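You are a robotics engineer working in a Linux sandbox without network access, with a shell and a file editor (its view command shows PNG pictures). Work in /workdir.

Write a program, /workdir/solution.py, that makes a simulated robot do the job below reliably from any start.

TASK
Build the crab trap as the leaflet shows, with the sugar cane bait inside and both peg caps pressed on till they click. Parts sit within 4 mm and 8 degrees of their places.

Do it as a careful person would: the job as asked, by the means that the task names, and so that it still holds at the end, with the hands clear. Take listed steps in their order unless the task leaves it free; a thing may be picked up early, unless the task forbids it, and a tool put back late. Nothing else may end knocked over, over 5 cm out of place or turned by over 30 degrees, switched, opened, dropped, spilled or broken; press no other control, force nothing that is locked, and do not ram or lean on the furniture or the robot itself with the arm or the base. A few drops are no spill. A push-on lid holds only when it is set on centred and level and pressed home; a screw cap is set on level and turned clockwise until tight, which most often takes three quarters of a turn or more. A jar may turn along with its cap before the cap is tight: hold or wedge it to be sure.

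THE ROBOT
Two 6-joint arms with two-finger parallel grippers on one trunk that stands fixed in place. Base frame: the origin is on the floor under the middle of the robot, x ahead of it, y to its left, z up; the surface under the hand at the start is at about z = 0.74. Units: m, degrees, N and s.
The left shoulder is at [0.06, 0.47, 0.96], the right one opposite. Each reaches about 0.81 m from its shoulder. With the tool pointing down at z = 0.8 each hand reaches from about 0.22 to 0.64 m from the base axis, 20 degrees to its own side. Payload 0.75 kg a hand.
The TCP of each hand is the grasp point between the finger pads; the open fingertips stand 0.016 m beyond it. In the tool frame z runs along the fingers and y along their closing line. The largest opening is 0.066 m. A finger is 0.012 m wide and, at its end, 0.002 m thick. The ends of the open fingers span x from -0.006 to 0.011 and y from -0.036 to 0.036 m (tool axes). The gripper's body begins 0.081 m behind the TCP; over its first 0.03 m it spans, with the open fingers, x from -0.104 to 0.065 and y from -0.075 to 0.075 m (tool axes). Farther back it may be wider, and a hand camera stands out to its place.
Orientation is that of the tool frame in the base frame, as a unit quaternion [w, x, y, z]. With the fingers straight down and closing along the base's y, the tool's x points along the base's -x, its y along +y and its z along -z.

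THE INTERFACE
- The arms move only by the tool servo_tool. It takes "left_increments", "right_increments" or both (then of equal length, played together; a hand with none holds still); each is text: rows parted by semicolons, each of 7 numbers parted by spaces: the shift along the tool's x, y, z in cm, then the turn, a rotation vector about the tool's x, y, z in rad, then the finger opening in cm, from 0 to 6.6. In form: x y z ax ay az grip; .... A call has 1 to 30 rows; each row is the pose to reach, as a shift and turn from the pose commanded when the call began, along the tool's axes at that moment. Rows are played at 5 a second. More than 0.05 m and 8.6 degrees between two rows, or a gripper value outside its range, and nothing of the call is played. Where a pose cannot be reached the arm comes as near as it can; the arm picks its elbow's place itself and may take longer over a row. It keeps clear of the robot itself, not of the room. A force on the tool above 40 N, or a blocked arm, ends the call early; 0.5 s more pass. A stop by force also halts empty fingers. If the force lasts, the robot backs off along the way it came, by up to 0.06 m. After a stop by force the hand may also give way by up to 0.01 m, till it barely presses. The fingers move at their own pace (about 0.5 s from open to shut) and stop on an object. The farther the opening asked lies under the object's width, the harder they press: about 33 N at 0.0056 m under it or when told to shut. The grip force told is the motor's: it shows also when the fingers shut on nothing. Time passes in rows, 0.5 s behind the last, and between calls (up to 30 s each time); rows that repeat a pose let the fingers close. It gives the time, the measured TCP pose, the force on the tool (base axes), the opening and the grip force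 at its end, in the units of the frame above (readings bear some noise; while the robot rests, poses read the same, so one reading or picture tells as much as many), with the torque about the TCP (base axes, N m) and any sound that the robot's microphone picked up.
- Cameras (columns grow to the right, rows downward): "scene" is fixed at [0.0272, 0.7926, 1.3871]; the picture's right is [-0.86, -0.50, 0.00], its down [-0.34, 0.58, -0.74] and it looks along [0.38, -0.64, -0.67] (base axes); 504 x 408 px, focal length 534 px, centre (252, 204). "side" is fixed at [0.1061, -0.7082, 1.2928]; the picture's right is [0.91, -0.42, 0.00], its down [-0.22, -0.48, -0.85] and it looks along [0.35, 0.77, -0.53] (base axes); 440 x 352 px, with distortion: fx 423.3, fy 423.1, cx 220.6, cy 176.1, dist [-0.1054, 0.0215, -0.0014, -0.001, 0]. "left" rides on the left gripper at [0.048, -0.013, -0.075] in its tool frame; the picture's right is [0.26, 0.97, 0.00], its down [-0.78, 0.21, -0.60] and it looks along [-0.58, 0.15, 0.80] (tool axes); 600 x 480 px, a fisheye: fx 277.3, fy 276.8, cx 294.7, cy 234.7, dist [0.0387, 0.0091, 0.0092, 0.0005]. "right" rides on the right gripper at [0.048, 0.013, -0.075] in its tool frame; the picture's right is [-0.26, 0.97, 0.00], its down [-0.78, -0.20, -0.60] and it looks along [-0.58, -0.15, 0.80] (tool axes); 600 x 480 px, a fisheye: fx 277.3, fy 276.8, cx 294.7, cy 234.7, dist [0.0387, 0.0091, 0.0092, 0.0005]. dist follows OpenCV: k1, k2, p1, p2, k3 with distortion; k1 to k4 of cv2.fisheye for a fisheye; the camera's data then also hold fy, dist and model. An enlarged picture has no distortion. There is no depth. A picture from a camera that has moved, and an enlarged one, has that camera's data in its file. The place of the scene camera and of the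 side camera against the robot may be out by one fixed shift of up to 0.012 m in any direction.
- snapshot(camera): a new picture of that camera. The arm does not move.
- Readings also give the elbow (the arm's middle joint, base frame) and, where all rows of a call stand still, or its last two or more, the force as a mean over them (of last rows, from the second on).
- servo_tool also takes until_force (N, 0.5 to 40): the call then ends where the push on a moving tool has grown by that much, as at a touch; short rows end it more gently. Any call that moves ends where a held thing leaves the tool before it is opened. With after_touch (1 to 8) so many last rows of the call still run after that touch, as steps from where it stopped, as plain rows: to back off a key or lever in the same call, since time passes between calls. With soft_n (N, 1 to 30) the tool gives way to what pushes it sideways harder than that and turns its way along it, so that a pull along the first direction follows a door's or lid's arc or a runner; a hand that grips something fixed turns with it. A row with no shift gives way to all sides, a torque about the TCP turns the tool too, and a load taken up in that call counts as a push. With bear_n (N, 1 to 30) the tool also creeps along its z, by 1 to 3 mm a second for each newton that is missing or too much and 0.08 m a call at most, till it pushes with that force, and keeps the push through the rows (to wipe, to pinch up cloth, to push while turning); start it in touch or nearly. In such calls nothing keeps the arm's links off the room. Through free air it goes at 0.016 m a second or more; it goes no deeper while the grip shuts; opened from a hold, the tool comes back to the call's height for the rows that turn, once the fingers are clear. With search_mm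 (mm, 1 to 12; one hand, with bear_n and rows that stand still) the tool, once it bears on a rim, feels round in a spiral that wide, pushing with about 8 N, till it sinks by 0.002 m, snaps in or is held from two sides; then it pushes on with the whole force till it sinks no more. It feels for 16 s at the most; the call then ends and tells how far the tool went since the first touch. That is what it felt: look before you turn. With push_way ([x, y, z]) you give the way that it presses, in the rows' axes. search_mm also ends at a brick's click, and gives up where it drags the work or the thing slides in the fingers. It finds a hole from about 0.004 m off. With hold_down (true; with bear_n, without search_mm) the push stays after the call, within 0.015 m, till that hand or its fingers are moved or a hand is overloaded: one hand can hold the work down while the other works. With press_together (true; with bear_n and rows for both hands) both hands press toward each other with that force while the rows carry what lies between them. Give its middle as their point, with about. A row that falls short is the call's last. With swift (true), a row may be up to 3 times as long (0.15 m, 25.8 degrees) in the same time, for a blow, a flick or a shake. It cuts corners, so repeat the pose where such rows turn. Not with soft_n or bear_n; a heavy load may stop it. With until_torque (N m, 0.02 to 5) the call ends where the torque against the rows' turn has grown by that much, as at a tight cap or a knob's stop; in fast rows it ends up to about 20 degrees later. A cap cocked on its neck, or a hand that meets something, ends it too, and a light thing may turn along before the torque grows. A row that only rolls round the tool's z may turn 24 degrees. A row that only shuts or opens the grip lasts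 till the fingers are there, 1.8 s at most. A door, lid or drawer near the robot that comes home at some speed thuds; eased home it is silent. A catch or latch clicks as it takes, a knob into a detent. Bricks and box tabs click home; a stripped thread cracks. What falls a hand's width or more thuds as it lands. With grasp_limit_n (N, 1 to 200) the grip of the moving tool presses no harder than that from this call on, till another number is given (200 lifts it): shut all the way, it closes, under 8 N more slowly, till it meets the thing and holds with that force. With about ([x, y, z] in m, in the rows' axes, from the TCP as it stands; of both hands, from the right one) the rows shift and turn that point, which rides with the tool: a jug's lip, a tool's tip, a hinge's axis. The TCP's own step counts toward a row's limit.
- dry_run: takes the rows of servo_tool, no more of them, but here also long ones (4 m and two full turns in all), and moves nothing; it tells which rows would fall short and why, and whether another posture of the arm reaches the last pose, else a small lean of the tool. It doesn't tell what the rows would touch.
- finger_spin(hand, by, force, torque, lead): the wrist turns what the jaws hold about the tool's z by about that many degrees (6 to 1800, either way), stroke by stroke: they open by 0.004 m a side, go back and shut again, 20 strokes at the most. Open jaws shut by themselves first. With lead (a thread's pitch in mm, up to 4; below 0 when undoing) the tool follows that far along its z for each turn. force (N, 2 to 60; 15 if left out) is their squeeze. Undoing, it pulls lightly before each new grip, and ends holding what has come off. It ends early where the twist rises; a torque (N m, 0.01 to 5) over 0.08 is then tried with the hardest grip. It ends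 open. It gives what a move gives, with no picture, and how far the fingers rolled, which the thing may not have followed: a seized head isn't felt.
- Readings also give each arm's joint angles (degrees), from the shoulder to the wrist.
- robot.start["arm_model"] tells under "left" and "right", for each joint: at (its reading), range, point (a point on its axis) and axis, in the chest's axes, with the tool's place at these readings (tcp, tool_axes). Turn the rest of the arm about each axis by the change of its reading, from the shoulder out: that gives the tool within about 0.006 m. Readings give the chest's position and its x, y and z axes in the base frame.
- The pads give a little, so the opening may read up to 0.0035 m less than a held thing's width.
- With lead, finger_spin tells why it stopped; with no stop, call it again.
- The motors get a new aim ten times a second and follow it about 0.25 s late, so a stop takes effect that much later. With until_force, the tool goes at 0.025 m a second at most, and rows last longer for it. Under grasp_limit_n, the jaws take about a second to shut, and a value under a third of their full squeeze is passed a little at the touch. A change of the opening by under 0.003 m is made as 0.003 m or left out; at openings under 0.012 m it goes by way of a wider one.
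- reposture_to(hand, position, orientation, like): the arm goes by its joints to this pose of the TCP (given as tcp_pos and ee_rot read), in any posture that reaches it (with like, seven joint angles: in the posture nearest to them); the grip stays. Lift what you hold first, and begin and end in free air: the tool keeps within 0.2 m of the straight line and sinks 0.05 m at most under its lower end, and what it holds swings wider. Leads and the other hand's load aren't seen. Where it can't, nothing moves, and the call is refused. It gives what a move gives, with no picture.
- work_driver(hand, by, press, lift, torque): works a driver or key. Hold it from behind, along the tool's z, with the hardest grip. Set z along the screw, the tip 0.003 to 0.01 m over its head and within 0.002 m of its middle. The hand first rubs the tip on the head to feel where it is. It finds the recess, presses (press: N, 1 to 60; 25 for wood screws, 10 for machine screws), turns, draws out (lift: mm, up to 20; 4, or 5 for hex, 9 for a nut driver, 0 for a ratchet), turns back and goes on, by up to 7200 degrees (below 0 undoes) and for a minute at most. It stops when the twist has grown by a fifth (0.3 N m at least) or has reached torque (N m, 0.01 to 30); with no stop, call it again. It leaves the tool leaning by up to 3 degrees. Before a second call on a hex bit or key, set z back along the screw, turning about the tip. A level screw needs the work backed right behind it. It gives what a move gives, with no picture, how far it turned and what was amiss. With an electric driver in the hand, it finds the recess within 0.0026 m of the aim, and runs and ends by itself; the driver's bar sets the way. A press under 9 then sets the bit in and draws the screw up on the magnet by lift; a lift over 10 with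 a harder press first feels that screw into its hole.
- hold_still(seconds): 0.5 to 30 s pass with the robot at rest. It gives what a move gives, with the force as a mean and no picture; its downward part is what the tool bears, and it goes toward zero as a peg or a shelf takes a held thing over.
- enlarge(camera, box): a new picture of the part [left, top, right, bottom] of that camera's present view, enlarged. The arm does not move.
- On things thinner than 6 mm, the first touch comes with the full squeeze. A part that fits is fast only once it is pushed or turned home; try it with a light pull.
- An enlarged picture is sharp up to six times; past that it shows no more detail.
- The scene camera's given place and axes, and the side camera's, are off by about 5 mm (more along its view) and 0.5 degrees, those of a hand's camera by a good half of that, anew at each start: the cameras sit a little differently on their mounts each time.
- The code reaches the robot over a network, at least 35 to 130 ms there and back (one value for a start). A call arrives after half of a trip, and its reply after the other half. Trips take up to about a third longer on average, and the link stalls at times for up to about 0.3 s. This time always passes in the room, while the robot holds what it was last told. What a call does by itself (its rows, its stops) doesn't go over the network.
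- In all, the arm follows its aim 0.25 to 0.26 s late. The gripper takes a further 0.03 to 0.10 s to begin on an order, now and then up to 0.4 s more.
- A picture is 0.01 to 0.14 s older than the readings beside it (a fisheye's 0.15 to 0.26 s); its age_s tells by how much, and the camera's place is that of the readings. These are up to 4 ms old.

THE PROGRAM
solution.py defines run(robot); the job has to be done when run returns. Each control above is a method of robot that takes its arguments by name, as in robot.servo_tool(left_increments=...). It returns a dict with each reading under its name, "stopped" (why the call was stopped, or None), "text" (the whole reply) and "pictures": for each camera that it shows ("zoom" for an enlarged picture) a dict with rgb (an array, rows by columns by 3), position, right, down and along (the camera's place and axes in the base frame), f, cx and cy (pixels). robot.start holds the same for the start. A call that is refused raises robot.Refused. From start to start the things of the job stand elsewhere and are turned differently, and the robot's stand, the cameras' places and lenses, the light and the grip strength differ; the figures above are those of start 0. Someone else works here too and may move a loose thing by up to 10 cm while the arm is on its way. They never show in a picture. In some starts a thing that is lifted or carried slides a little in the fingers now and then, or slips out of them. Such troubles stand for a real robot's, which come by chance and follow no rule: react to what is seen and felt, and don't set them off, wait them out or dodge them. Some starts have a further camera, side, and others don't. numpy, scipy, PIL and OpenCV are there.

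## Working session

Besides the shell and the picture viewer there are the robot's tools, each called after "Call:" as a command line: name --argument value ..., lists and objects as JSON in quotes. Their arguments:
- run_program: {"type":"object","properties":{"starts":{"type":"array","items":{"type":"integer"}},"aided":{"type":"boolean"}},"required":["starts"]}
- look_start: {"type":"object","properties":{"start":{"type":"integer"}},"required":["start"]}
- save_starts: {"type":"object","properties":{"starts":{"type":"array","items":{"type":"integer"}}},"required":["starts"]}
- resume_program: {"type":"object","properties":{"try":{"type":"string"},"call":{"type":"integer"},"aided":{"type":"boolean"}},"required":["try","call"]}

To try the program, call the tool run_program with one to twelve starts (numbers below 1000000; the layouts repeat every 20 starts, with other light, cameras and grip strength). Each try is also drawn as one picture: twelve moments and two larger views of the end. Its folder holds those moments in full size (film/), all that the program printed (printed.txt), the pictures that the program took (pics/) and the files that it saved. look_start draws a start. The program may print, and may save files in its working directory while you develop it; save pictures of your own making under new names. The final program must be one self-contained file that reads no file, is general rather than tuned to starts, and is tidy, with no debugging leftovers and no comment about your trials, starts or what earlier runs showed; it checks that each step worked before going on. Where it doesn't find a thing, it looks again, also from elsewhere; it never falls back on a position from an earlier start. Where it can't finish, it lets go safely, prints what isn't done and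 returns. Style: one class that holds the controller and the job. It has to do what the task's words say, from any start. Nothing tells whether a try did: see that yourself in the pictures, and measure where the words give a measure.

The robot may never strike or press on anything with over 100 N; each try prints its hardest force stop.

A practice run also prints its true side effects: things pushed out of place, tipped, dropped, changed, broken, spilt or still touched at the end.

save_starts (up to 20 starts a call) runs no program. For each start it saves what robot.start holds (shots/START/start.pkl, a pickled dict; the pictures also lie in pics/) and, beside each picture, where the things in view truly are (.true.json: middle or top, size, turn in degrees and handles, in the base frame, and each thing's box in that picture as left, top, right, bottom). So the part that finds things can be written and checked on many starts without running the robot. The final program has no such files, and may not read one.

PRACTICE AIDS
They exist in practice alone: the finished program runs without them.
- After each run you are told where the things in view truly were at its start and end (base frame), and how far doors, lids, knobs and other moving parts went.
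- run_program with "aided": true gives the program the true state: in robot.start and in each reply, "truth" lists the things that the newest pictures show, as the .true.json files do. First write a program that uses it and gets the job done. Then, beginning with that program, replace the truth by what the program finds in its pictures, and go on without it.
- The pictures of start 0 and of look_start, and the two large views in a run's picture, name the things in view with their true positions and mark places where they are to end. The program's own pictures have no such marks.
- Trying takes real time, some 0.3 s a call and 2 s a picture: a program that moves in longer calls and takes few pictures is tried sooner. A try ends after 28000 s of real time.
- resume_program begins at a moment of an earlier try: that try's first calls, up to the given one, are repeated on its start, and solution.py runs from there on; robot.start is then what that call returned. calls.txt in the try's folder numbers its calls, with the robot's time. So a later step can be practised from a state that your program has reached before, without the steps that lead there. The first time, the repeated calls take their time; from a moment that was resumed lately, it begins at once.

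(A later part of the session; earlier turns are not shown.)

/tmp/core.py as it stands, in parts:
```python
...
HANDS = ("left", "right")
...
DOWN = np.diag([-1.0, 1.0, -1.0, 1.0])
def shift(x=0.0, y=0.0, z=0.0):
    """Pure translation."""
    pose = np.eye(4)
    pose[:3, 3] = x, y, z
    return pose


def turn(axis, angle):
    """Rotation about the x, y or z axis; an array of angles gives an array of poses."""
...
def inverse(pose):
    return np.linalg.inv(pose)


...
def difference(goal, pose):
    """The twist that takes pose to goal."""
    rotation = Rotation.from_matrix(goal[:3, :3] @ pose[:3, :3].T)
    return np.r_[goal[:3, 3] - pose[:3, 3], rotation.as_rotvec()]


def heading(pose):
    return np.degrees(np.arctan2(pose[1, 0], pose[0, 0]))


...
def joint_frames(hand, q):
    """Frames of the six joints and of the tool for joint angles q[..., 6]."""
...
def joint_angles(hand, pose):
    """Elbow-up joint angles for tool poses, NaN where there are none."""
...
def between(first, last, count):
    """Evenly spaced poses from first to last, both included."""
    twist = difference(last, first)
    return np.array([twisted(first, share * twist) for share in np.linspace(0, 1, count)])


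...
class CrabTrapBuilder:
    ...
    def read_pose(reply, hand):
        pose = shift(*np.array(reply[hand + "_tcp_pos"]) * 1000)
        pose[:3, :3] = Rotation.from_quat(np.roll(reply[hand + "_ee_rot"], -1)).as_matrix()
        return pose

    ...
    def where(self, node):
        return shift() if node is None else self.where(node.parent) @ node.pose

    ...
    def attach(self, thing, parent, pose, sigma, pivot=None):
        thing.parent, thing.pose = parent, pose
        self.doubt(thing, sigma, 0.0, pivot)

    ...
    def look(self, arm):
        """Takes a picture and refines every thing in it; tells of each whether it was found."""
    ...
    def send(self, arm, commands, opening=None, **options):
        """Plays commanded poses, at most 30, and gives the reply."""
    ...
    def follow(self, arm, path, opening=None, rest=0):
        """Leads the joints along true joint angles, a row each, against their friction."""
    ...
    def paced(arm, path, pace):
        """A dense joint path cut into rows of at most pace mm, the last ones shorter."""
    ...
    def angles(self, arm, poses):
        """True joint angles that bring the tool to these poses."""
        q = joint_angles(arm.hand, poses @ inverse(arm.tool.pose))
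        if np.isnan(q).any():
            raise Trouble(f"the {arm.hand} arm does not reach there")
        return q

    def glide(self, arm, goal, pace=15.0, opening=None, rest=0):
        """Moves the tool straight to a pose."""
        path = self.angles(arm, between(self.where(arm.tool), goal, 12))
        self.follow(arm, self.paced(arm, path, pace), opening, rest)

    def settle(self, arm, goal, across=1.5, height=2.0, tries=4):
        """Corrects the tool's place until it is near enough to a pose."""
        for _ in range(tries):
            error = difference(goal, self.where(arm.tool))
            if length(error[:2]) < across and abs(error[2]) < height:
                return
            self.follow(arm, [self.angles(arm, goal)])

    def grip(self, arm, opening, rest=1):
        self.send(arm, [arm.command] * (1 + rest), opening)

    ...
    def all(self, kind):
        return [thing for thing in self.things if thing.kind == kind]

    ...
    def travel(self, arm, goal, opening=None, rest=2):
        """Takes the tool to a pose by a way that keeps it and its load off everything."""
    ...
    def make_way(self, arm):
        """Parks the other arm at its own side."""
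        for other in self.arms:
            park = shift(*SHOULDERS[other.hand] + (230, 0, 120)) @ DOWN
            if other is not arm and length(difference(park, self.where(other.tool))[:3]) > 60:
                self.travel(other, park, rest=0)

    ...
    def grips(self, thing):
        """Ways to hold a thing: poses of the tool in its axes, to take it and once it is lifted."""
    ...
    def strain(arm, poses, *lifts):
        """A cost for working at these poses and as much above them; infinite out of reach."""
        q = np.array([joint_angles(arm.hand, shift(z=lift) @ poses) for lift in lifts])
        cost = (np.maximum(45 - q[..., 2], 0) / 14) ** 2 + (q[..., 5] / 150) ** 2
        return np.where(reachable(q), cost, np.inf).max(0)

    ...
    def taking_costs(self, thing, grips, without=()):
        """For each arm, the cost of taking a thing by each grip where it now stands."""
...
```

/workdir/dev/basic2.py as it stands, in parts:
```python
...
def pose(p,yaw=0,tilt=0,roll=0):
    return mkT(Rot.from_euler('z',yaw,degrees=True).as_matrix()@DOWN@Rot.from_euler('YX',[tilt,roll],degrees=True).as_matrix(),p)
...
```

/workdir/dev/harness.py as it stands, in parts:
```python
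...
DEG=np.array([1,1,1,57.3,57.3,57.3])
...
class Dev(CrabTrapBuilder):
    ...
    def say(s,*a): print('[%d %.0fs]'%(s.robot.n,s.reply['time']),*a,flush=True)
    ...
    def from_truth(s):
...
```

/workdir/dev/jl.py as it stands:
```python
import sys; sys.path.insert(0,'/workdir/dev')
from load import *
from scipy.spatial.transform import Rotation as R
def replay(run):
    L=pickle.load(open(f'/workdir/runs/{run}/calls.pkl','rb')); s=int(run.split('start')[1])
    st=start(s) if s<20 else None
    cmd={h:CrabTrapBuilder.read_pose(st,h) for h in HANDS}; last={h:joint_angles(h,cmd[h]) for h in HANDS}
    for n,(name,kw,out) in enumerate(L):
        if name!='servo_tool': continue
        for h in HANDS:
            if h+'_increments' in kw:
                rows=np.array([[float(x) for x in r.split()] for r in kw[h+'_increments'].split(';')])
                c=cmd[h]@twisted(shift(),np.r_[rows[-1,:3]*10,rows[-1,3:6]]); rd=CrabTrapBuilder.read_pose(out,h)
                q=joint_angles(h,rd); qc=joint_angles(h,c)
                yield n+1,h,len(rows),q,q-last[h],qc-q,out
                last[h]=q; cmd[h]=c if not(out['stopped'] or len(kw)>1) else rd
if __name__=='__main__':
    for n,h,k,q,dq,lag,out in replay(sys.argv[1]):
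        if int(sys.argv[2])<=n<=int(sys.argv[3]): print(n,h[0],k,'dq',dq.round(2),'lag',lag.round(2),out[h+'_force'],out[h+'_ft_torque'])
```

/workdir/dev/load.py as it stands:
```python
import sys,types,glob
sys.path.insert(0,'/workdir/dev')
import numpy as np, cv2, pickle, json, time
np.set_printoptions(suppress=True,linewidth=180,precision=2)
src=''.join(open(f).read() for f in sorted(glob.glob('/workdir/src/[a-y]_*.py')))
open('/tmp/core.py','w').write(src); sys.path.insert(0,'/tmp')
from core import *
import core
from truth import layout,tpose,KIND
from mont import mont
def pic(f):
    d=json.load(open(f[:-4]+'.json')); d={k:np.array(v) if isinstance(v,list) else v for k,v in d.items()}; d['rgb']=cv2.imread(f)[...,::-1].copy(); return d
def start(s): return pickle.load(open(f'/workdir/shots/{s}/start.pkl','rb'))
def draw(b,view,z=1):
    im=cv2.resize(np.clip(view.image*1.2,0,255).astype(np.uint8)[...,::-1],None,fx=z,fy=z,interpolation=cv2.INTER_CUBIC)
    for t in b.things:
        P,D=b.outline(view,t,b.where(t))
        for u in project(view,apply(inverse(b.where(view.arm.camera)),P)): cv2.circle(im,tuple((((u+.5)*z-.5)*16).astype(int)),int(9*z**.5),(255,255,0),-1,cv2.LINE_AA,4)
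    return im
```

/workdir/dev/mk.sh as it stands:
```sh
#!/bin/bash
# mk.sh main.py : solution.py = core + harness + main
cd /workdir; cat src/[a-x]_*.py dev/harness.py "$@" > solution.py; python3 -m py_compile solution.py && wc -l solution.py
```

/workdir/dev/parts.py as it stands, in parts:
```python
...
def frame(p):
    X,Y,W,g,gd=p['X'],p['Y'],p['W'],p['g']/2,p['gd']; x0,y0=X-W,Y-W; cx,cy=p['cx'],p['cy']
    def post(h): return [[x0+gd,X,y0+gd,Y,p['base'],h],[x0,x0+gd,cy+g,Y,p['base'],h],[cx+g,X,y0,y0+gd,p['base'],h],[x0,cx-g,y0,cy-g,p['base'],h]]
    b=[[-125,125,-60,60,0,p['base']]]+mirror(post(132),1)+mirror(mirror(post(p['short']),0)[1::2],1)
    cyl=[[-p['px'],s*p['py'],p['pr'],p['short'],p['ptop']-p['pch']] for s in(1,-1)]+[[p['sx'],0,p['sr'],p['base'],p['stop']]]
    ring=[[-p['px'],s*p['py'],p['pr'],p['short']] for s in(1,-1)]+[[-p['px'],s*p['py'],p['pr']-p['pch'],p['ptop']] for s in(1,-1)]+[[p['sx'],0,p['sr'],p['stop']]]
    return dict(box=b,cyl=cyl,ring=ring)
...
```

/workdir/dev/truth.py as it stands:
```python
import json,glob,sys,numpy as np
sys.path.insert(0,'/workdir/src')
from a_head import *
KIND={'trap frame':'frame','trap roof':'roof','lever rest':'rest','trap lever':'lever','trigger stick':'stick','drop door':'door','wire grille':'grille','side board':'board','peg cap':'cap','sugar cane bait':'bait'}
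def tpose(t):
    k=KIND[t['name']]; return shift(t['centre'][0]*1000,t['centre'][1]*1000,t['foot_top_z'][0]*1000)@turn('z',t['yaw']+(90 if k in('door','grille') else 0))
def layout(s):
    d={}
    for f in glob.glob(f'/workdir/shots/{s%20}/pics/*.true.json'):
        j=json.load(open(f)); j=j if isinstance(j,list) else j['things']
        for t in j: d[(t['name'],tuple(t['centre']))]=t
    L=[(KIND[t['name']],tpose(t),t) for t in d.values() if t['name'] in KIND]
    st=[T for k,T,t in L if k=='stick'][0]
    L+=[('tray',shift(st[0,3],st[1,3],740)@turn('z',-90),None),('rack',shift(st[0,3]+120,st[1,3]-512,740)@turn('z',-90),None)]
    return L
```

```bash
cd /workdir && cat > dev/kp.py <<'E'
from jl import *
for run in sys.argv[1:]:
    D={h:[] for h in HANDS}
    for n,h,k,q,dq,lag,out in replay(run):
        if abs(lag).max()>3: break
        fr=np.array(joint_frames(h,q)); ax=fr[range(6),:3,(2,1,1,2,1,2)]; p=fr[6,:3,3]
        J=np.c_[np.cross(ax,(p-fr[:6,:3,3])/1000),ax]
        tau=J@np.r_[out[h+'_force'],out[h+'_ft_torque']]
        D[h].append(np.r_[lag,tau])
    for h in HANDS:
        d=np.array(D[h])
        if len(d)>6:
            print(run,h,len(d))
            for j in range(6):
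                a,b=np.polyfit(np.radians(d[:,j]),d[:,6+j],1); r=np.corrcoef(d[:,j],d[:,6+j])[0,1]
                print('  j%d kp %.0f off %.2f r %.2f lag range %.2f %.2f tau range %.2f %.2f'%(j+1,-a,b,r,d[:,j].min(),d[:,j].max(),d[:,6+j].min(),d[:,6+j].max()))
E
cd dev; python3 kp.py 010_start0 010_start10; sed -n 1,60p fric.py; grep -n "" ../runs/010_start0/calls.txt | head -12 | cut -c1-200
```

```text
010_start0 left 17
  j1 kp 20 off 0.05 r -0.34 lag range -0.56 0.38 tau range -0.58 0.67
  j2 kp 24 off -1.06 r -0.24 lag range -1.13 0.57 tau range -2.14 2.34
  j3 kp 36 off -0.61 r -0.27 lag range -0.61 1.79 tau range -3.20 3.09
  j4 kp -13 off 0.04 r 0.36 lag range -0.24 0.53 tau range -0.26 0.39
  j5 kp 19 off -0.69 r -0.12 lag range -1.43 0.02 tau range -2.15 2.63
  j6 kp 9 off 0.01 r -0.89 lag range -0.79 0.54 tau range -0.11 0.14
010_start10 left 16
  j1 kp 31 off 0.03 r -0.20 lag range -0.37 0.38 tau range -1.16 1.25
  j2 kp 21 off 0.16 r -0.23 lag range -1.49 0.71 tau range -1.63 3.34
  j3 kp 209 off 0.80 r -0.78 lag range -0.57 1.10 tau range -3.49 3.47
  j4 kp 1 off -0.04 r -0.05 lag range -0.49 1.06 tau range -0.28 0.22
  j5 kp -60 off 0.57 r 0.17 lag range -0.92 0.18 tau range -2.93 2.90
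  j6 kp 4 off -0.01 r -0.57 lag range -0.88 0.72 tau range -0.12 0.05
from kin import *
def ik(T,q0,s): return least_squares(lambda x:err(fk(x,s),T)*[1,1,1,3,3,3],q0).x
def jac(q,s):
    T,F=fk(q,s,True); ax=[F[0][:3,2]*s,F[1][:3,1],F[2][:3,1],F[3][:3,2]*s,F[4][:3,1],F[5][:3,2]*s]
    return np.array([np.r_[np.cross(a,T[:3,3]-f[:3,3])/1000,a] for a,f in zip(ax,F)]).T
if __name__=='__main__':
  for s0,h,s in((0,'left',-1),(4,'right',1),(13,'left',-1)):
    d=data(s0); prev=None; A=[];B=[];SG=[]
    for v in d['v']:
        if v['h']!=h or v['kind']=='zoom': continue
        q=np.delete(v['q'],2); T=np.array(v['cmd']); T[:3,3]*=1000; qc=ik(T,q,s); tau=jac(q,s).T@np.r_[v['F'],v['Tq']]
        if prev is not None:
            if s0==0 and len(A)<22: print(v['kind'][:3],'move',(qc-prev).round(0),'lag',(qc-q).round(2),'tau',tau.round(2))
            A.append(qc-q);B.append(tau);SG.append(np.sign(qc-prev)*(v['kind']=='fish')*(abs(qc-prev)>3))
        prev=qc
    A=np.array(A);B=np.array(B);SG=np.array(SG)
    for j in range(6): print(j,'kp Nm/deg %.2f'%np.polyfit(A[:,j],B[:,j],1)[0],'corr %.2f'%np.corrcoef(A[:,j],B[:,j])[0,1],'lag+ %.2f+-%.2f lag- %.2f+-%.2f'%(np.median(A[SG[:,j]>0,j]),A[SG[:,j]>0,j].std(),np.median(A[SG[:,j]<0,j]),A[SG[:,j]<0,j].std()))
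1:1 4.0 s servo_tool
2:2 6.6 s servo_tool
3:3 6.7 s snapshot
4:4 9.0 s servo_tool
5:5 9.8 s servo_tool
6:6 10.6 s servo_tool
7:7 11.6 s servo_tool
8:8 11.7 s snapshot
9:9 13.5 s servo_tool
10:10 15.7 s servo_tool
11:11 15.8 s snapshot
12:12 18.6 s servo_tool
```

```bash
cd /workdir && cat dev/reach.py && cat > dev/m2.py <<'E'
def main(b):
    b.verbose=False
    b.from_truth(); frame=b.all('frame')[0]
    g=b.grips(frame); costs=b.taking_costs(frame,g)
    mv=shift(*frame.pose[:3,3])@shift(-30,60,0)@turn('z',-35)@shift(*-frame.pose[:3,3])
    for i,a in enumerate(b.arms): costs[i]+=b.strain(a,mv@frame.pose@g.taking,0,28)
    i,k=np.unravel_index(np.argmin(costs),costs.shape); arm=b.arms[i]; grip=g.taking[k]
    b.say('grip',arm.hand,costs.min(),grip[:3].ravel())
    def st(tag):
        qc=joint_angles(arm.hand,arm.command); r=b.reply
        b.say(tag,'tcp',b.where(arm.tool)[:3,3].round(1),'lag',(qc-arm.q).round(2),'d',(arm.command-b.read_pose(r,arm.hand))[:3,3].round(1),'F',r[arm.hand+'_force'],r[arm.hand+'_ft_torque'],'w',arm.width)
    b.make_way(arm)
    b.travel(arm,shift(z=50)@frame.pose@grip,50); b.look(arm)
    G=frame.pose@grip; b.glide(arm,G,10,44); b.settle(arm,G); b.look(arm); st('open')
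    b.grip(arm,0,3); st('shut')
    G=b.where(arm.tool); path=np.array([p@inverse(frame.pose)@G for p in between(frame.pose,mv@frame.pose,12)])
    qs=b.paced(arm,b.angles(arm,path),6)
    for n in range(0,len(qs),5): b.follow(arm,qs[n:n+5]); st('drag')
    want=mv@frame.pose; b.attach(frame,None,want,(6,6,1,1.5,1.5,4)); b.look(arm); b.say('frame err',difference(frame.pose,want)*DEG)
    b.grip(arm,44,2); st('open'); b.glide(arm,shift(z=60)@b.where(arm.tool),12,rest=2)
    p=shift(*frame.pose[:2,3],740)@turn('z',heading(frame.pose)); b.attach(frame,None,p,(4,4,.05,.02,.02,3)); b.look(arm); b.say('frame err',difference(frame.pose,want)*DEG)
    # stiffness: press on the floor of the frame
    G=frame.pose@shift(20,0,15+16)@turn('z',0)@DOWN
    b.travel(arm,shift(z=110)@G,0); b.glide(arm,shift(z=8)@G,10,rest=1); st('near')
    for n in range(12): b.send(arm,[shift(z=-2)@arm.command]*2); st('down')
    for n in range(4): b.send(arm,[shift(z=2)@arm.command]*2); st('up')
    for d in [(0,3,0)]*5+[(0,-3,0)]*8+[(3,0,0)]*4+[(-3,0,0)]*7: b.send(arm,[shift(*d)@arm.command]*2); st('side %s'%(d,))
    b.glide(arm,shift(z=110)@G,10,rest=1)
E
sed -i "s/print('\\\\n'\*400)/print('\\\\n'*2500)/" dev/harness.py; tail -2 dev/harness.py; dev/mk.sh dev/m2.py
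```

```text
import sys; sys.path.insert(0,'/workdir/dev')
from truth import *
def boxes(kind,T):
    s=SHAPES[kind]; B=list(s.get('boxes',[]))
    for x,y,p in s.get('turned',[]): r=max(a for a,b in p); B.append((x-r,x+r,y-r,y+r,p[0][1],p[-1][1]))
    B=np.array(B,float); return [(inverse(T),(B[:,0::2]+B[:,1::2])/2,(B[:,1::2]-B[:,0::2])/2)]
def slab(a,b,y0,y1):
    d=np.subtract(b,a); T=shift(a[0],0,a[1])@turn('y',-np.degrees(np.arctan2(d[1],d[0]))); L=np.hypot(*d)
    return (inverse(T),np.array([[L/2,(y0+y1)/2,0]]),np.array([[L/2,(y1-y0)/2,3]]))
def keepout(dx,dy):
    return [slab((573+dx,740),(765+dx,1005),47+dy,467+dy),slab((575+dx,1005),(767+dx,740),-377+dy,43+dy),slab((590+dx,740),(625+dx,935),-330+dy,dy),slab((575+dx,1005),(767+dx,740),471+dy,900),slab((590+dx,740),(625+dx,935),510+dy,900),
      (np.eye(4),np.array([[0,0,420],[0,0,0]]),np.array([[172,900,413],[2000,2000,740]]))]
def balls(w,fing=True):
    F=FINGER_BALLS+[0,w/2,0,0]; return np.vstack([F,F*[1,-1,1,1],BODY_BALLS]) if fing else BODY_BALLS
def gap(Ts,B,obs):
    P=apply(Ts,B[:,:3]); best=np.full(P.shape[:-2],1e3)
    for Ti,c,h in obs:
        d=abs(apply(Ti,P)[...,None,:]-c)-h; d=length(np.maximum(d,0))+np.minimum(d.max(-1),0)
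        best=np.minimum(best,(d.min(-1)-B[:,3]).min(-1))
    return best
G0=dict(board=([-70,-50,-25,0,25,50,70],61,8),grille=([-18,0,18],67,8),door=([-18,0,18],114,8),roof=([0],19,28),lever=([8,25],7,12),rest=([0],48,28),bait=([0],30,24),cap=([0],11,21),stick=([0],108,22))
def grasps(kind):
    us,z,w=G0[kind]; out=[];c=[]
    for u in us:
        for a in(range(0,360,15) if kind in ROUND else (0,180)):
            for t in range(-45,46,5 if kind not in ROUND else 15):
                out.append(shift(u,0,z)@turn('z',a)@DOWN@turn('y',t)@shift(-3,0,-8)); c.append((u,a,t))
    return np.array(out),np.array(c),w
def ok(h,T): return reachable(joint_angles(h,T))
def options(L):
    st=[T for k,T,t in L if k=='stick'][0]; ko=keepout(st[0,3]-330,st[1,3]-277); left=[(k,T) for k,T,t in L if k!='frame']; built=boxes('frame',shift()); res=[]
    for i,(kind,seats,lead) in enumerate(STEPS):
        j=[n for n,(k,T) in enumerate(left) if k==kind][0]; T=left.pop(j)[1]; G,c,w=grasps(kind); seat=seats[i%len(seats)]
        obs=ko+[b for k,U in left for b in boxes(k,U)]
        free=(gap(T@G,balls(w+16),obs)>2)&(gap(G,BODY_BALLS,boxes(kind,shift()))>4)&(gap(shift(z=22)@T@G,balls(w),obs)>2)
        O={}
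        for h in HANDS:
            p=free&ok(h,T@G)&ok(h,shift(z=30)@T@G)
            if kind in ROUND: p=np.isin(c[:,2],c[p,2]); Q=seat@G[p]; cc=c[p]
            else:
                V=[seat]+([seat@turn('z',180)] if kind not in('roof','lever') else []); Q=np.concatenate([v@G[p] for v in V]); cc=np.concatenate([c[p]]*len(V))
            k=gap(Q,balls(w+8),built)>2 if len(Q) else np.zeros(0,bool); O[h]=(Q[k],cc[k])
        res.append((kind,lead,O)); built+=boxes(kind,seat)
    return res,ko
def cost(res,F):
    out=[]
    for kind,lead,O in res:
        best=np.full(len(F),99.)
        for h,(Q,c) in O.items():
            if len(Q):
                T=F[:,None]@Q; k=ok(h,T)&ok(h,shift(z=lead+20)@T); best=np.minimum(best,np.where(k,abs(c[:,2]),99).min(1))
        out.append(best)
    return np.array(out).T
if __name__=='__main__':
  for s in range(20):
    L=layout(s); res,ko=options(L); F0=[T for k,T,t in L if k=='frame'][0]; st=[T for k,T,t in L if k=='stick'][0]; dx,dy=st[0,3]-330,st[1,3]-277
    print(s,(dx,dy),'as is',cost(res,F0[None])[0].astype(int),'minpick',[min([abs(c[:,2]).min() if len(c) else 99 for Q,c in O.values()]) for k,l,O in res][1:8:2])
    H=np.array([(x,y,a) for x in np.arange(290,520,15)+dx for y in np.arange(-240,200,15)+dy for a in range(0,360,15)]); F=turn('z',H[:,2]); F[:,:3,3]=np.c_[H[:,:2],0*H[:,0]+740]
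    rim=np.array([(x,y,12,0) for x in np.linspace(-125,125,11) for y in(-60,0,60)]); P=apply(F,rim[:,:3])
    k=(gap(F,rim,[b for k,T,t in L if k in('tray','rack','roof') for b in boxes(k,T)])>8)&(P[...,0].min(1)>225+dx-15)&(P[...,0].max(1)<567+dx); H=H[k]; F=F[k]
    C=cost(res,F); i=np.argmin(C.max(1)+C.sum(1)*.1); print('    best single',H[i],C[i].astype(int),'n feasible',(C.max(1)<99).sum(),len(C), '| plates',C[:,1:4].max(1).min(),'| rest',C[:,4:].max(1).min(),flush=True)
    except Exception: traceback.print_exc(file=__import__('sys').stdout)
    pickle.dump(b.robot.log,open('calls.pkl','wb')); print('\n'*2500)
1097 solution.py
```

Call:
run_program --starts '[0,10]' --aided true

```text
start 0: the program ran to its end; ended at 75 s after 59 calls; force stops 0; side effects: none; picture: runs/011_start0/film.png
truly, at the start (base frame, m): trap frame middle [0.402, -0.008, 0.806], turned 19.0 degrees; sugar cane bait middle [0.347, 0.141, 0.76], turned -105.0 degrees; side board middle [0.388, -0.235, 0.785], turned -90.0 degrees; side board middle [0.45, -0.235, 0.785], turned -90.0 degrees; wire grille middle [0.512, -0.177, 0.785], turned 0.0 degrees; trap roof middle [0.49, 0.323, 0.753], turned -90.0 degrees; drop door middle [0.512, -0.293, 0.818], turned 0.0 degrees; lever rest middle [0.258, 0.49, 0.771], turned 63.0 degrees; trap lever middle [0.386, 0.319, 0.764], turned -90.0 degrees; trigger stick middle [0.33, 0.277, 0.807], turned -90.0 degrees; peg cap middle [0.489, 0.124, 0.75], turned 21.0 degrees; peg cap middle [0.307, 0.467, 0.75], turned -88.0 degrees; crab trap leaflet middle [0.669, 0.257, 0.873], turned -90.0 degrees
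truly, at the end (base frame, m): trap frame middle [0.379, 0.053, 0.806], turned -14.0 degrees; sugar cane bait middle [0.347, 0.141, 0.76], turned -105.0 degrees; side board middle [0.388, -0.235, 0.785], turned -90.0 degrees; side board middle [0.45, -0.235, 0.785], turned -90.0 degrees; wire grille middle [0.512, -0.177, 0.785], turned 0.0 degrees; trap roof middle [0.49, 0.323, 0.753], turned -90.0 degrees; drop door middle [0.512, -0.293, 0.818], turned 0.0 degrees; lever rest middle [0.258, 0.49, 0.771], turned 63.0 degrees; trap lever middle [0.386, 0.319, 0.764], turned -90.0 degrees; trigger stick middle [0.33, 0.277, 0.807], turned -90.0 degrees; peg cap middle [0.489, 0.124, 0.75], turned 21.0 degrees; peg cap middle [0.307, 0.467, 0.75], turned -88.0 degrees; crab trap leaflet middle [0.669, 0.257, 0.873], turned -90.0 degrees; hummingbird feeder leaflet middle [0.671, -0.167, 0.873], turned 90.0 degrees; mainsail middle [0.566, -0.627, 0.851], turned 90.0 degrees

start 10: the program ran to its end; ended at 81 s after 62 calls; force stops 0; side effects: none; picture: runs/011_start10/film.png
truly, at the start (base frame, m): trap frame middle [0.365, -0.082, 0.806], turned -6.0 degrees; sugar cane bait middle [0.459, 0.046, 0.76], turned 165.0 degrees; side board middle [0.338, -0.335, 0.785], turned -90.0 degrees; side board middle [0.4, -0.335, 0.785], turned -90.0 degrees; wire grille middle [0.462, -0.277, 0.785], turned 0.0 degrees; trap roof middle [0.441, 0.196, 0.753], turned -90.0 degrees; drop door middle [0.462, -0.393, 0.818], turned 0.0 degrees; lever rest middle [0.25, 0.085, 0.771], turned 4.0 degrees; trap lever middle [0.337, 0.221, 0.764], turned -90.0 degrees; trigger stick middle [0.28, 0.177, 0.807], turned -90.0 degrees; peg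 cap middle [0.345, 0.023, 0.75], turned -111.0 degrees; peg cap middle [0.213, 0.298, 0.75], turned -28.0 degrees; hummingbird feeder leaflet middle [0.621, -0.267, 0.873], turned 90.0 degrees; crab trap leaflet middle [0.619, 0.157, 0.873], turned -90.0 degrees; mainsail middle [0.517, -0.727, 0.851], turned 90.0 degrees
truly, at the end (base frame, m): trap frame middle [0.346, -0.033, 0.806], turned -41.0 degrees; sugar cane bait middle [0.459, 0.046, 0.76], turned 165.0 degrees; side board middle [0.338, -0.335, 0.785], turned -90.0 degrees; side board middle [0.4, -0.335, 0.785], turned -90.0 degrees; wire grille middle [0.462, -0.277, 0.785], turned 0.0 degrees; trap roof middle [0.441, 0.196, 0.753], turned -90.0 degrees; drop door middle [0.462, -0.393, 0.818], turned 0.0 degrees; lever rest middle [0.25, 0.085, 0.771], turned 4.0 degrees; trap lever middle [0.337, 0.221, 0.764], turned -90.0 degrees; trigger stick middle [0.28, 0.177, 0.807], turned -90.0 degrees; peg cap middle [0.359, 0.05, 0.75], turned -122.0 degrees; peg cap middle [0.213, 0.298, 0.75], turned -28.0 degrees; brass thumb nut middle [0.297, 0.45, 0.757], turned -90.0 degrees; crab trap leaflet middle [0.619, 0.157, 0.873], turned -90.0 degrees; brass thumb nut middle [0.35, 0.45, 0.757], turned -90.0 degrees; cover batten middle [0.372, 0.522, 0.763], turned 0.0 degrees
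```

```bash
cd /workdir && grep -v '^$' runs/011_start0/printed.txt | cut -c1-220 | sed 's/  */ /g'; grep -v '^$' runs/011_start10/printed.txt | cut -c1-220 | sed 's/  */ /g' | sed -n 3,20p
```

```text
[0 0s] LOOK left fingers 224 0.78/1.00/1 frame 556 0.73/0.85/1 rack 337 0.75/0.63/2 tray 284 0.77/0.93/0 roof 193 0.72/0.83/0 board 75 0.73/1.00/0 board 83 0.75/1.00/0 lever 153 0.67/0.99/0 door 27 0.72/0.80/0 stick 50 0
[0 0s] LOOK right fingers 224 0.79/1.00/7 frame 289 0.68/0.72/6 rack 502 0.74/0.63/19 tray 76 0.72/0.80/2 roof 91 0.68/0.32/1 board 121 0.76/1.00/4 board 113 0.77/1.00/1 lever 32 0.71/0.92/0 door 102 0.77/0.96/1 grille 1
[0 0s] grip left 0.6089993233391672 [ 0. 1. -0. -112.4 1. -0. -0.09 44.91 -0.09 0. -1. 83.23]
[3 7s] LOOK left frame 950 0.72/0.85/3 rack 253 0.73/0.90/1 board 123 0.76/0.85/2 board 104 0.61/0.85/2 door 84 0.78/0.26/1!! grille 37 0.68/0.40/0 bait 37 0.64/0.85/1 cap 19 0.82/0.96/0
[6 11s] LOOK left frame 898 0.72/0.77/2 rack 170 0.70/0.90/2 board 131 0.65/0.58/1 board 69 0.62/0.33/0 door 23 0.70/0.47/0 grille 15 0.77/0.18/0!! bait 12 0.80/1.00/0 cap 17 0.82/0.97/0
[6 11s] open tcp [280.9 -3. 824.6] lag [ 0.03 0.55 0.39 -0.38 -0.28 0.33] d [-1.9 2. -6.8] F [-0.2, 0.8, 1.9] [-0.09, -0.08, 0.09] w 44.1
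[7 13s] shut tcp [280.9 -3.2 824.3] lag [-0. 0.52 0.37 -0.26 -0.18 0.24] d [-1.9 2.2 -6.5] F [1.7, -3.4, 6.9] [0.26, 0.21, 0.04] w 23.900000000000002
[8 14s] drag tcp [277.7 24. 824.2] lag [ 0.22 -1.42 0.91 -0.24 -0.41 0.84] d [0.8 1.3 8. ] F [5.9, -12.0, -4.1] [0.11, 0.26, 0.16] w 23.900000000000002
[9 16s] drag tcp [276.2 55.5 824.2] lag [ 0.04 -1.13 0.37 -0.44 -0.11 1.01] d [-0.5 -1. 7.6] F [5.4, -10.9, -7.9] [0.05, 0.15, 0.17] w 23.900000000000002
[10 17s] drag tcp [275.6 85.1 824.6] lag [ 0. -1.04 0.28 -0.46 -0.09 0.98] d [-0.6 -1.4 6.8] F [6.0, -10.3, -8.0] [0.11, 0.14, 0.21] w 23.900000000000002
[11 19s] drag tcp [279.2 113.8 825.5] lag [-0.29 -1.11 0.65 -0.32 -0.32 0.85] d [-2.8 -0.9 5.4] F [5.5, -9.5, -7.6] [0.0, -0.09, 0.32] w 23.900000000000002
[12 20s] drag tcp [279.2 123.8 824.9] lag [-0.06 -1.22 0.68 -0.14 -0.04 1.14] d [-1.5 1. 5.9] F [6.2, -8.6, -6.9] [0.03, 0.02, 0.33] w 23.900000000000002
[13 20s] LOOK left frame 815 0.75/0.75/2 tray 94 0.78/1.00/1 bait 82 0.71/0.58/1 cap 22 0.82/0.96/0
[13 20s] frame err [ 6.23 2.72 0.78 0.17 -0.15 2.01]
[14 22s] open tcp [278.9 123.7 827.2] lag [-0.07 -0.82 0.58 0.02 -0.01 0.61] d [-1.5 1.5 3.4] F [4.9, -6.1, -3.1] [0.01, -0.06, 0.07] w 44.1
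[16 24s] LOOK left frame 965 0.75/0.80/1 rack 56 0.77/0.91/0 tray 80 0.81/1.00/1 roof 25 0.71/1.00/0 board 15 0.80/0.85/0 bait 62 0.65/0.49/1 cap 17 0.82/1.00/0
[16 24s] frame err [ 6.34 3.07 -0.02 0.01 0.01 2.04]
[18 32s] near tcp [397.2 47.6 782. ] lag [ 0.24 0.54 0.64 -0.25 -0.47 0.14] d [-1.2 3.9 -8.2] F [1.6, -1.4, 2.5] [0.09, 0.03, -0.01] w 0.0
[19 33s] down tcp [397.1 47.9 779.6] lag [ 0.23 0.57 0.5 -0.25 -0.35 0.14] d [-1.1 3.6 -7.8] F [2.0, -2.4, 3.4] [0.08, 0.02, 0.0] w 0.0
[20 34s] down tcp [396.7 48.7 776.5] lag [ 0.18 0.48 0.46 -0.16 -0.46 0.05] d [-0.7 2.8 -6.7] F [-0.8, 0.8, 2.3] [0.07, 0.04, 0.0] w 0.0
[21 35s] down tcp [396.6 48.8 774.3] lag [ 0.21 0.43 0.51 -0.26 -0.55 0.12] d [-0.6 2.7 -6.5] F [-1.8, 2.7, 2.7] [0.12, 0.04, -0.01] w 0.0
[22 36s] down tcp [396.8 48.6 773.5] lag [ 0.21 0.62 0.39 -0.25 -0.45 0.12] d [-0.8 2.9 -7.7] F [-0.1, 1.1, 5.1] [0.06, 0.1, -0.01] w 0.0
[23 37s] down tcp [396.9 48.6 773.5] lag [ 0.2 0.82 0.42 -0.25 -0.68 0.11] d [-0.9 2.9 -9.7] F [-4.2, 5.3, 8.0] [0.11, 0.13, -0.02] w 0.0
[24 38s] down tcp [396.9 48.6 773.4] lag [ 0.2 1.02 0.42 -0.25 -0.88 0.1 ] d [ -0.9 2.9 -11.6] F [-4.9, 5.2, 11.1] [0.15, 0.18, -0.04] w 0.0
[25 39s] down tcp [396.9 48.6 773.4] lag [ 0.2 1.23 0.41 -0.25 -1.09 0.1 ] d [ -0.9 2.9 -13.6] F [-5.2, 7.2, 9.9] [0.09, 0.08, 0.01] w 0.0
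[26 40s] down tcp [397. 48.5 773.4] lag [ 0.2 1.42 0.47 -0.25 -1.33 0.2 ] d [ -1. 3. -15.6] F [-7.6, 9.3, 15.5] [0.18, 0.23, -0.05] w 0.0
[27 41s] down tcp [397.1 48.5 773.4] lag [ 0.19 1.62 0.49 -0.24 -1.55 0.19] d [ -1.1 3. -17.6] F [-8.2, 10.5, 17.3] [0.23, 0.23, 0.01] w 0.0
[28 42s] down tcp [397.1 48.4 773.4] lag [ 0.19 1.82 0.51 -0.24 -1.78 0.19] d [ -1.1 3.1 -19.6] F [-8.8, 11.2, 19.7] [0.2, 0.25, -0.04] w 0.0
[29 43s] down tcp [397.2 48.3 773.3] lag [ 0.19 2. 0.55 -0.24 -2. 0.19] d [ -1.2 3.2 -21.5] F [-11.0, 12.6, 21.8] [0.26, 0.3, 0.0] w 0.0
[30 44s] down tcp [397.3 48.2 773.3] lag [ 0.19 2.2 0.59 -0.24 -2.23 0.18] d [ -1.3 3.3 -23.5] F [-15.3, 19.9, 25.7] [0.07, 0.22, -0.04] w 0.0
[31 45s] up tcp [397.5 48.3 773.4] lag [ 0.14 1.92 0.75 -0.15 -2.19 0.09] d [ -1.5 3.2 -21.6] F [-10.2, 11.9, 22.8] [0.16, 0.25, -0.04] w 0.0
[32 46s] up tcp [397.5 48.3 773.4] lag [ 0.14 1.7 0.76 -0.15 -1.99 0.09] d [ -1.5 3.2 -19.6] F [-7.8, 10.2, 20.9] [0.19, 0.22, -0.07] w 0.0
[33 47s] up tcp [397.4 48.2 773.5] lag [ 0.15 1.49 0.78 -0.15 -1.8 0.11] d [ -1.4 3.3 -17.7] F [-7.6, 8.0, 17.0] [0.06, 0.17, -0.03] w 0.0
[34 48s] up tcp [397.5 48.2 773.5] lag [ 0.15 1.26 0.82 -0.15 -1.6 0.11] d [ -1.5 3.3 -15.7] F [-7.0, 7.8, 14.7] [0.1, 0.21, -0.04] w 0.0
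[35 49s] side (0, 3, 0) tcp [397.4 48.3 773.5] lag [ 0.34 1.05 1.25 -0.15 -1.5 0.3 ] d [ -1.4 6.2 -15.7] F [0.8, -1.7, 14.3] [0.28, 0.31, 0.05] w 0.0
[36 50s] side (0, 3, 0) tcp [397.3 48.4 773.6] lag [ 0.51 1.02 1.33 -0.05 -0.99 0.43] d [ -1.3 9.1 -15.8] F [1.4, -5.3, 14.1] [0.24, 0.22, 0.09] w 0.0
[37 51s] side (0, 3, 0) tcp [397.1 48.5 773.6] lag [ 0.72 0.96 1.49 -0.04 -0.6 0.53] d [ -1.1 12. -15.9] F [4.1, -6.9, 12.4] [0.15, 0.2, 0.13] w 0.0
[38 52s] side (0, 3, 0) tcp [397.2 48.6 773.6] lag [ 0.92 0.75 1.91 -0.03 -0.5 0.59] d [ -1.1 14.9 -15.9] F [4.4, -9.1, 10.1] [0.11, 0.18, 0.09] w 0.0
[39 53s] side (0, 3, 0) tcp [396.4 50. 773.6] lag [1.07 0.99 1.42 0.07 0.31 0.58] d [ -0.3 16.6 -15.9] F [6.9, -12.4, 8.8] [0.11, 0.13, 0.14] w 0.0
[40 54s] side (0, -3, 0) tcp [395.9 50.8 773.5] lag [0.82 1.35 0.68 0.15 0.29 0.41] d [ 0.2 12.7 -15.8] F [-3.6, 2.1, 9.9] [-0.19, 0.02, 0.09] w 0.0
[41 55s] side (0, -3, 0) tcp [395.9 50.9 773.4] lag [0.63 1.52 0.32 0.05 0.09 0.16] d [ 0.1 9.6 -15.7] F [-5.9, 5.7, 12.2] [-0.04, 0.01, 0.02] w 0.0
[42 56s] side (0, -3, 0) tcp [396.1 50.7 773.4] lag [ 0.43 1.46 0.4 0.04 -0.59 -0.04] d [ -0.1 6.8 -15.6] F [-8.5, 8.1, 13.1] [-0.01, 0.13, -0.03] w 0.0
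[43 57s] side (0, -3, 0) tcp [396.3 50.5 773.3] lag [ 0.2 1.46 0.38 0.12 -1.12 -0.19] d [ -0.3 4. -15.5] F [-10.2, 12.0, 17.1] [0.05, 0.08, -0.14] w 0.0
[44 58s] side (0, -3, 0) tcp [396.6 50.2 773.3] lag [ 0.02 1.58 0.13 0.02 -1.4 -0.31] d [ -0.6 1.2 -15.5] F [-11.6, 16.2, 18.0] [0.0, 0.01, -0.1] w 0.0
[45 59s] side (0, -3, 0) tcp [398.1 48.2 773.3] lag [-0.2 1.48 0.32 0.11 -1.56 -0.35] d [ -2.1 0.2 -15.5] F [-12.4, 17.1, 17.7] [-0.02, 0.01, -0.16] w 0.0
[46 60s] side (0, -3, 0) tcp [399.7 46.6 773.3] lag [-0.42 1.49 0.28 0.11 -1.53 -0.34] d [ -3.7 -1.2 -15.5] F [-12.1, 16.4, 18.9] [-0.05, 0.0, -0.06] w 0.0
[47 61s] side (0, -3, 0) tcp [400.7 44.8 773.3] lag [-0.58 1.43 0.39 0.1 -1.74 -0.38] d [ -4.7 -2.4 -15.5] F [-11.4, 16.8, 18.0] [-0.05, 0.04, -0.1] w 0.0
[48 62s] side (3, 0, 0) tcp [402.2 43. 773.4] lag [-0.34 1.45 0.36 0.11 -1.58 -0.03] d [ -3.2 -0.6 -15.6] F [-11.1, 15.9, 16.9] [0.14, 0.1, -0.04] w 0.0
[49 63s] side (3, 0, 0) tcp [402.8 42.3 773.1] lag [-0.09 1.62 -0.05 0.11 -1.34 0.22] d [ -0.8 0.1 -15.3] F [-12.9, 16.0, 17.5] [0.01, -0.03, 0.01] w 0.0
[50 64s] side (3, 0, 0) tcp [404.2 40.5 773.4] lag [ 0.18 1.61 0.01 0.02 -1.31 0.42] d [ 0.8 1.9 -15.6] F [-13.5, 16.5, 15.8] [0.01, -0.03, 0.07] w 0.0
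[51 65s] side (3, 0, 0) tcp [405.3 38.7 773.2] lag [ 0.42 1.47 0.24 0.11 -1.49 0.51] d [ 2.7 3.7 -15.4] F [-13.4, 16.3, 16.6] [0.01, -0.03, 0.12] w 0.0
[52 66s] side (-3, 0, 0) tcp [405.4 38.6 773.2] lag [ 0.18 1.01 1.17 0.11 -1.96 0.25] d [ -0.4 3.8 -15.4] F [-0.9, 0.7, 16.2] [0.41, 0.22, 0.02] w 0.0
[53 67s] side (-3, 0, 0) tcp [405.3 38.7 773.3] lag [-0.04 0.97 1.29 0.03 -1.62 0.07] d [ -3.3 3.7 -15.5] F [1.9, -1.9, 14.2] [0.31, 0.34, -0.05] w 0.0
[54 68s] side (-3, 0, 0) tcp [405.3 38.9 773.3] lag [-0.29 0.98 1.28 0.03 -1.13 -0.17] d [ -6.2 3.6 -15.5] F [3.4, -3.7, 14.2] [0.18, 0.32, -0.12] w 0.0
[55 69s] side (-3, 0, 0) tcp [405.2 39. 773.4] lag [-0.53 1. 1.27 0.03 -0.65 -0.31] d [ -9.1 3.5 -15.6] F [4.5, -4.7, 12.9] [0.17, 0.29, -0.13] w 0.0
[56 70s] side (-3, 0, 0) tcp [405.1 39. 773.5] lag [-0.75 0.81 1.66 -0.06 -0.61 -0.25] d [-12. 3.5 -15.7] F [7.2, -4.3, 12.0] [0.16, 0.25, -0.12] w 0.0
[57 71s] side (-3, 0, 0) tcp [404.9 39.2 773.5] lag [-1.03 0.8 1.7 0.03 -0.22 -0.32] d [-14.8 3.3 -15.7] F [8.5, -8.1, 10.7] [0.04, 0.15, -0.07] w 0.0
[58 72s] side (-3, 0, 0) tcp [404.9 39.3 773.7] lag [-1.22 0.7 1.93 -0.16 -0.04 -0.21] d [-17.8 3.2 -15.9] F [10.4, -8.4, 9.8] [0.11, 0.18, -0.06] w 0.0
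[0 0s] grip right 0.5338397735767536 [ -0. -1. 0. -112.4 -1. 0. 0.09 -44.91 -0.09 0. -1. 83.23]
[3 9s] LOOK right frame 795 0.74/0.86/3 rack 175 0.53/1.00/4 tray 158 0.75/0.84/0 roof 192 0.75/0.22/0!! board 24 0.66/1.00/0 lever 105 0.76/0.98/1 stick 62 0.72/0.92/1 rest 95 0.76/0.92/1 cap 17 0.82/0.95/0 cap 12 0.81/
[9 15s] LOOK right frame 708 0.75/0.70/1 rack 91 0.61/1.00/2 tray 92 0.73/0.85/0 roof 161 0.72/0.19/0!! lever 103 0.78/0.88/0 stick 34 0.68/0.94/0 rest 97 0.78/0.80/1 cap 21 0.82/0.98/0 cap 13 0.81/0.64/0
[9 15s] open tcp [ 249.7 -116.2 822.7] lag [ 0.18 0.33 -0.39 1.15 -0.28 -0.67] d [-2. 4.6 -0.4] F [-3.4, -6.4, 1.0] [-0.02, 0.05, 0.01] w 43.9
[10 17s] shut tcp [ 249.3 -115.6 822.6] lag [ 0.08 0.27 -0.32 1.16 -0.29 -0.78] d [-1.6 4. -0.3] F [-2.4, -3.7, 3.6] [-0.15, 0.31, 0.04] w 23.8
[11 19s] drag tcp [245.3 -94.8 822.1] lag [ 0.78 0.47 -0.57 1.65 -0.53 -0.13] d [-6.7 8.5 -0.8] F [-3.3, -12.1, 7.5] [0.18, 0.39, 0.45] w 23.900000000000002
[12 20s] drag tcp [239.8 -67.1 822.2] lag [ 1.16 0.34 -0.32 1.21 -0.95 0.45] d [-9.3 9.1 -0.9] F [-2.5, -12.7, 7.5] [0.25, 0.37, 0.35] w 23.900000000000002
[13 22s] drag tcp [233.6 -38.3 822.2] lag [ 0.98 0.55 -0.75 1.44 -0.49 -0.03] d [-9.3 9.2 -0.9] F [-2.1, -14.0, 7.6] [0.31, 0.35, 0.29] w 23.900000000000002
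[14 24s] drag tcp [230.1 -8.2 821.8] lag [ 1.02 0.29 -0.36 1.11 -0.87 0.19] d [-9.8 8.3 -0.6] F [-3.3, -14.2, 7.6] [0.35, 0.31, 0.25] w 23.900000000000002
[15 25s] drag tcp [228.7 7.5 821.4] lag [ 1.07 0.39 -0.63 1.04 -1.07 0.63] d [-9.9 10.2 -0.3] F [-5.5, -18.2, 8.3] [0.3, 0.28, 0.26] w 23.900000000000002
[16 25s] LOOK right frame 760 0.74/0.80/6 tray 23 0.72/0.37/1 roof 175 0.70/0.11/1!! lever 16 0.82/1.00/0
[16 25s] frame err [ 9.88 -10.29 0.46 -0.01 -0.02 0.03]
[17 27s] open tcp [222.8 13.2 818.7] lag [ 0.29 -0.06 -0.44 0.87 -0.1 -0.07] d [-4. 4.5 2.6] F [-2.6, -8.1, 1.1] [-0.11, -0.02, 0.11] w 43.9
[19 29s] LOOK right frame 911 0.73/0.77/2 rack 120 0.67/1.00/7 tray 47 0.68/0.67/4 roof 334 0.74/0.27/1!! lever 65 0.79/0.95/0 rest 59 0.78/1.00/4
[19 29s] frame err [ 10.32 -10.66 0.03 0. 0. 0.03]
[21 37s] near tcp [361.6 -45.8 777.6] lag [-0.21 -0.29 1.35 1.07 -1.19 -0.61] d [-2.9 -1.7 -3.5] F [-0.2, 0.5, 2.7] [-0.1, 0.03, -0.04] w 0.0
[22 38s] down tcp [361.6 -45.8 775.1] lag [-0.21 -0.34 1.34 1.07 -1.13 -0.62] d [-2.9 -1.7 -3. ] F [-0.8, 0.2, 2.9] [-0.07, 0.01, -0.07] w 0.0
[23 39s] down tcp [361.1 -45.8 772.6] lag [-0.04 -0.19 0.96 0.46 -0.68 -0.15] d [-2.5 -1.7 -2.6] F [2.3, 4.0, 6.6] [-0.1, 0.09, -0.03] w 0.0
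```

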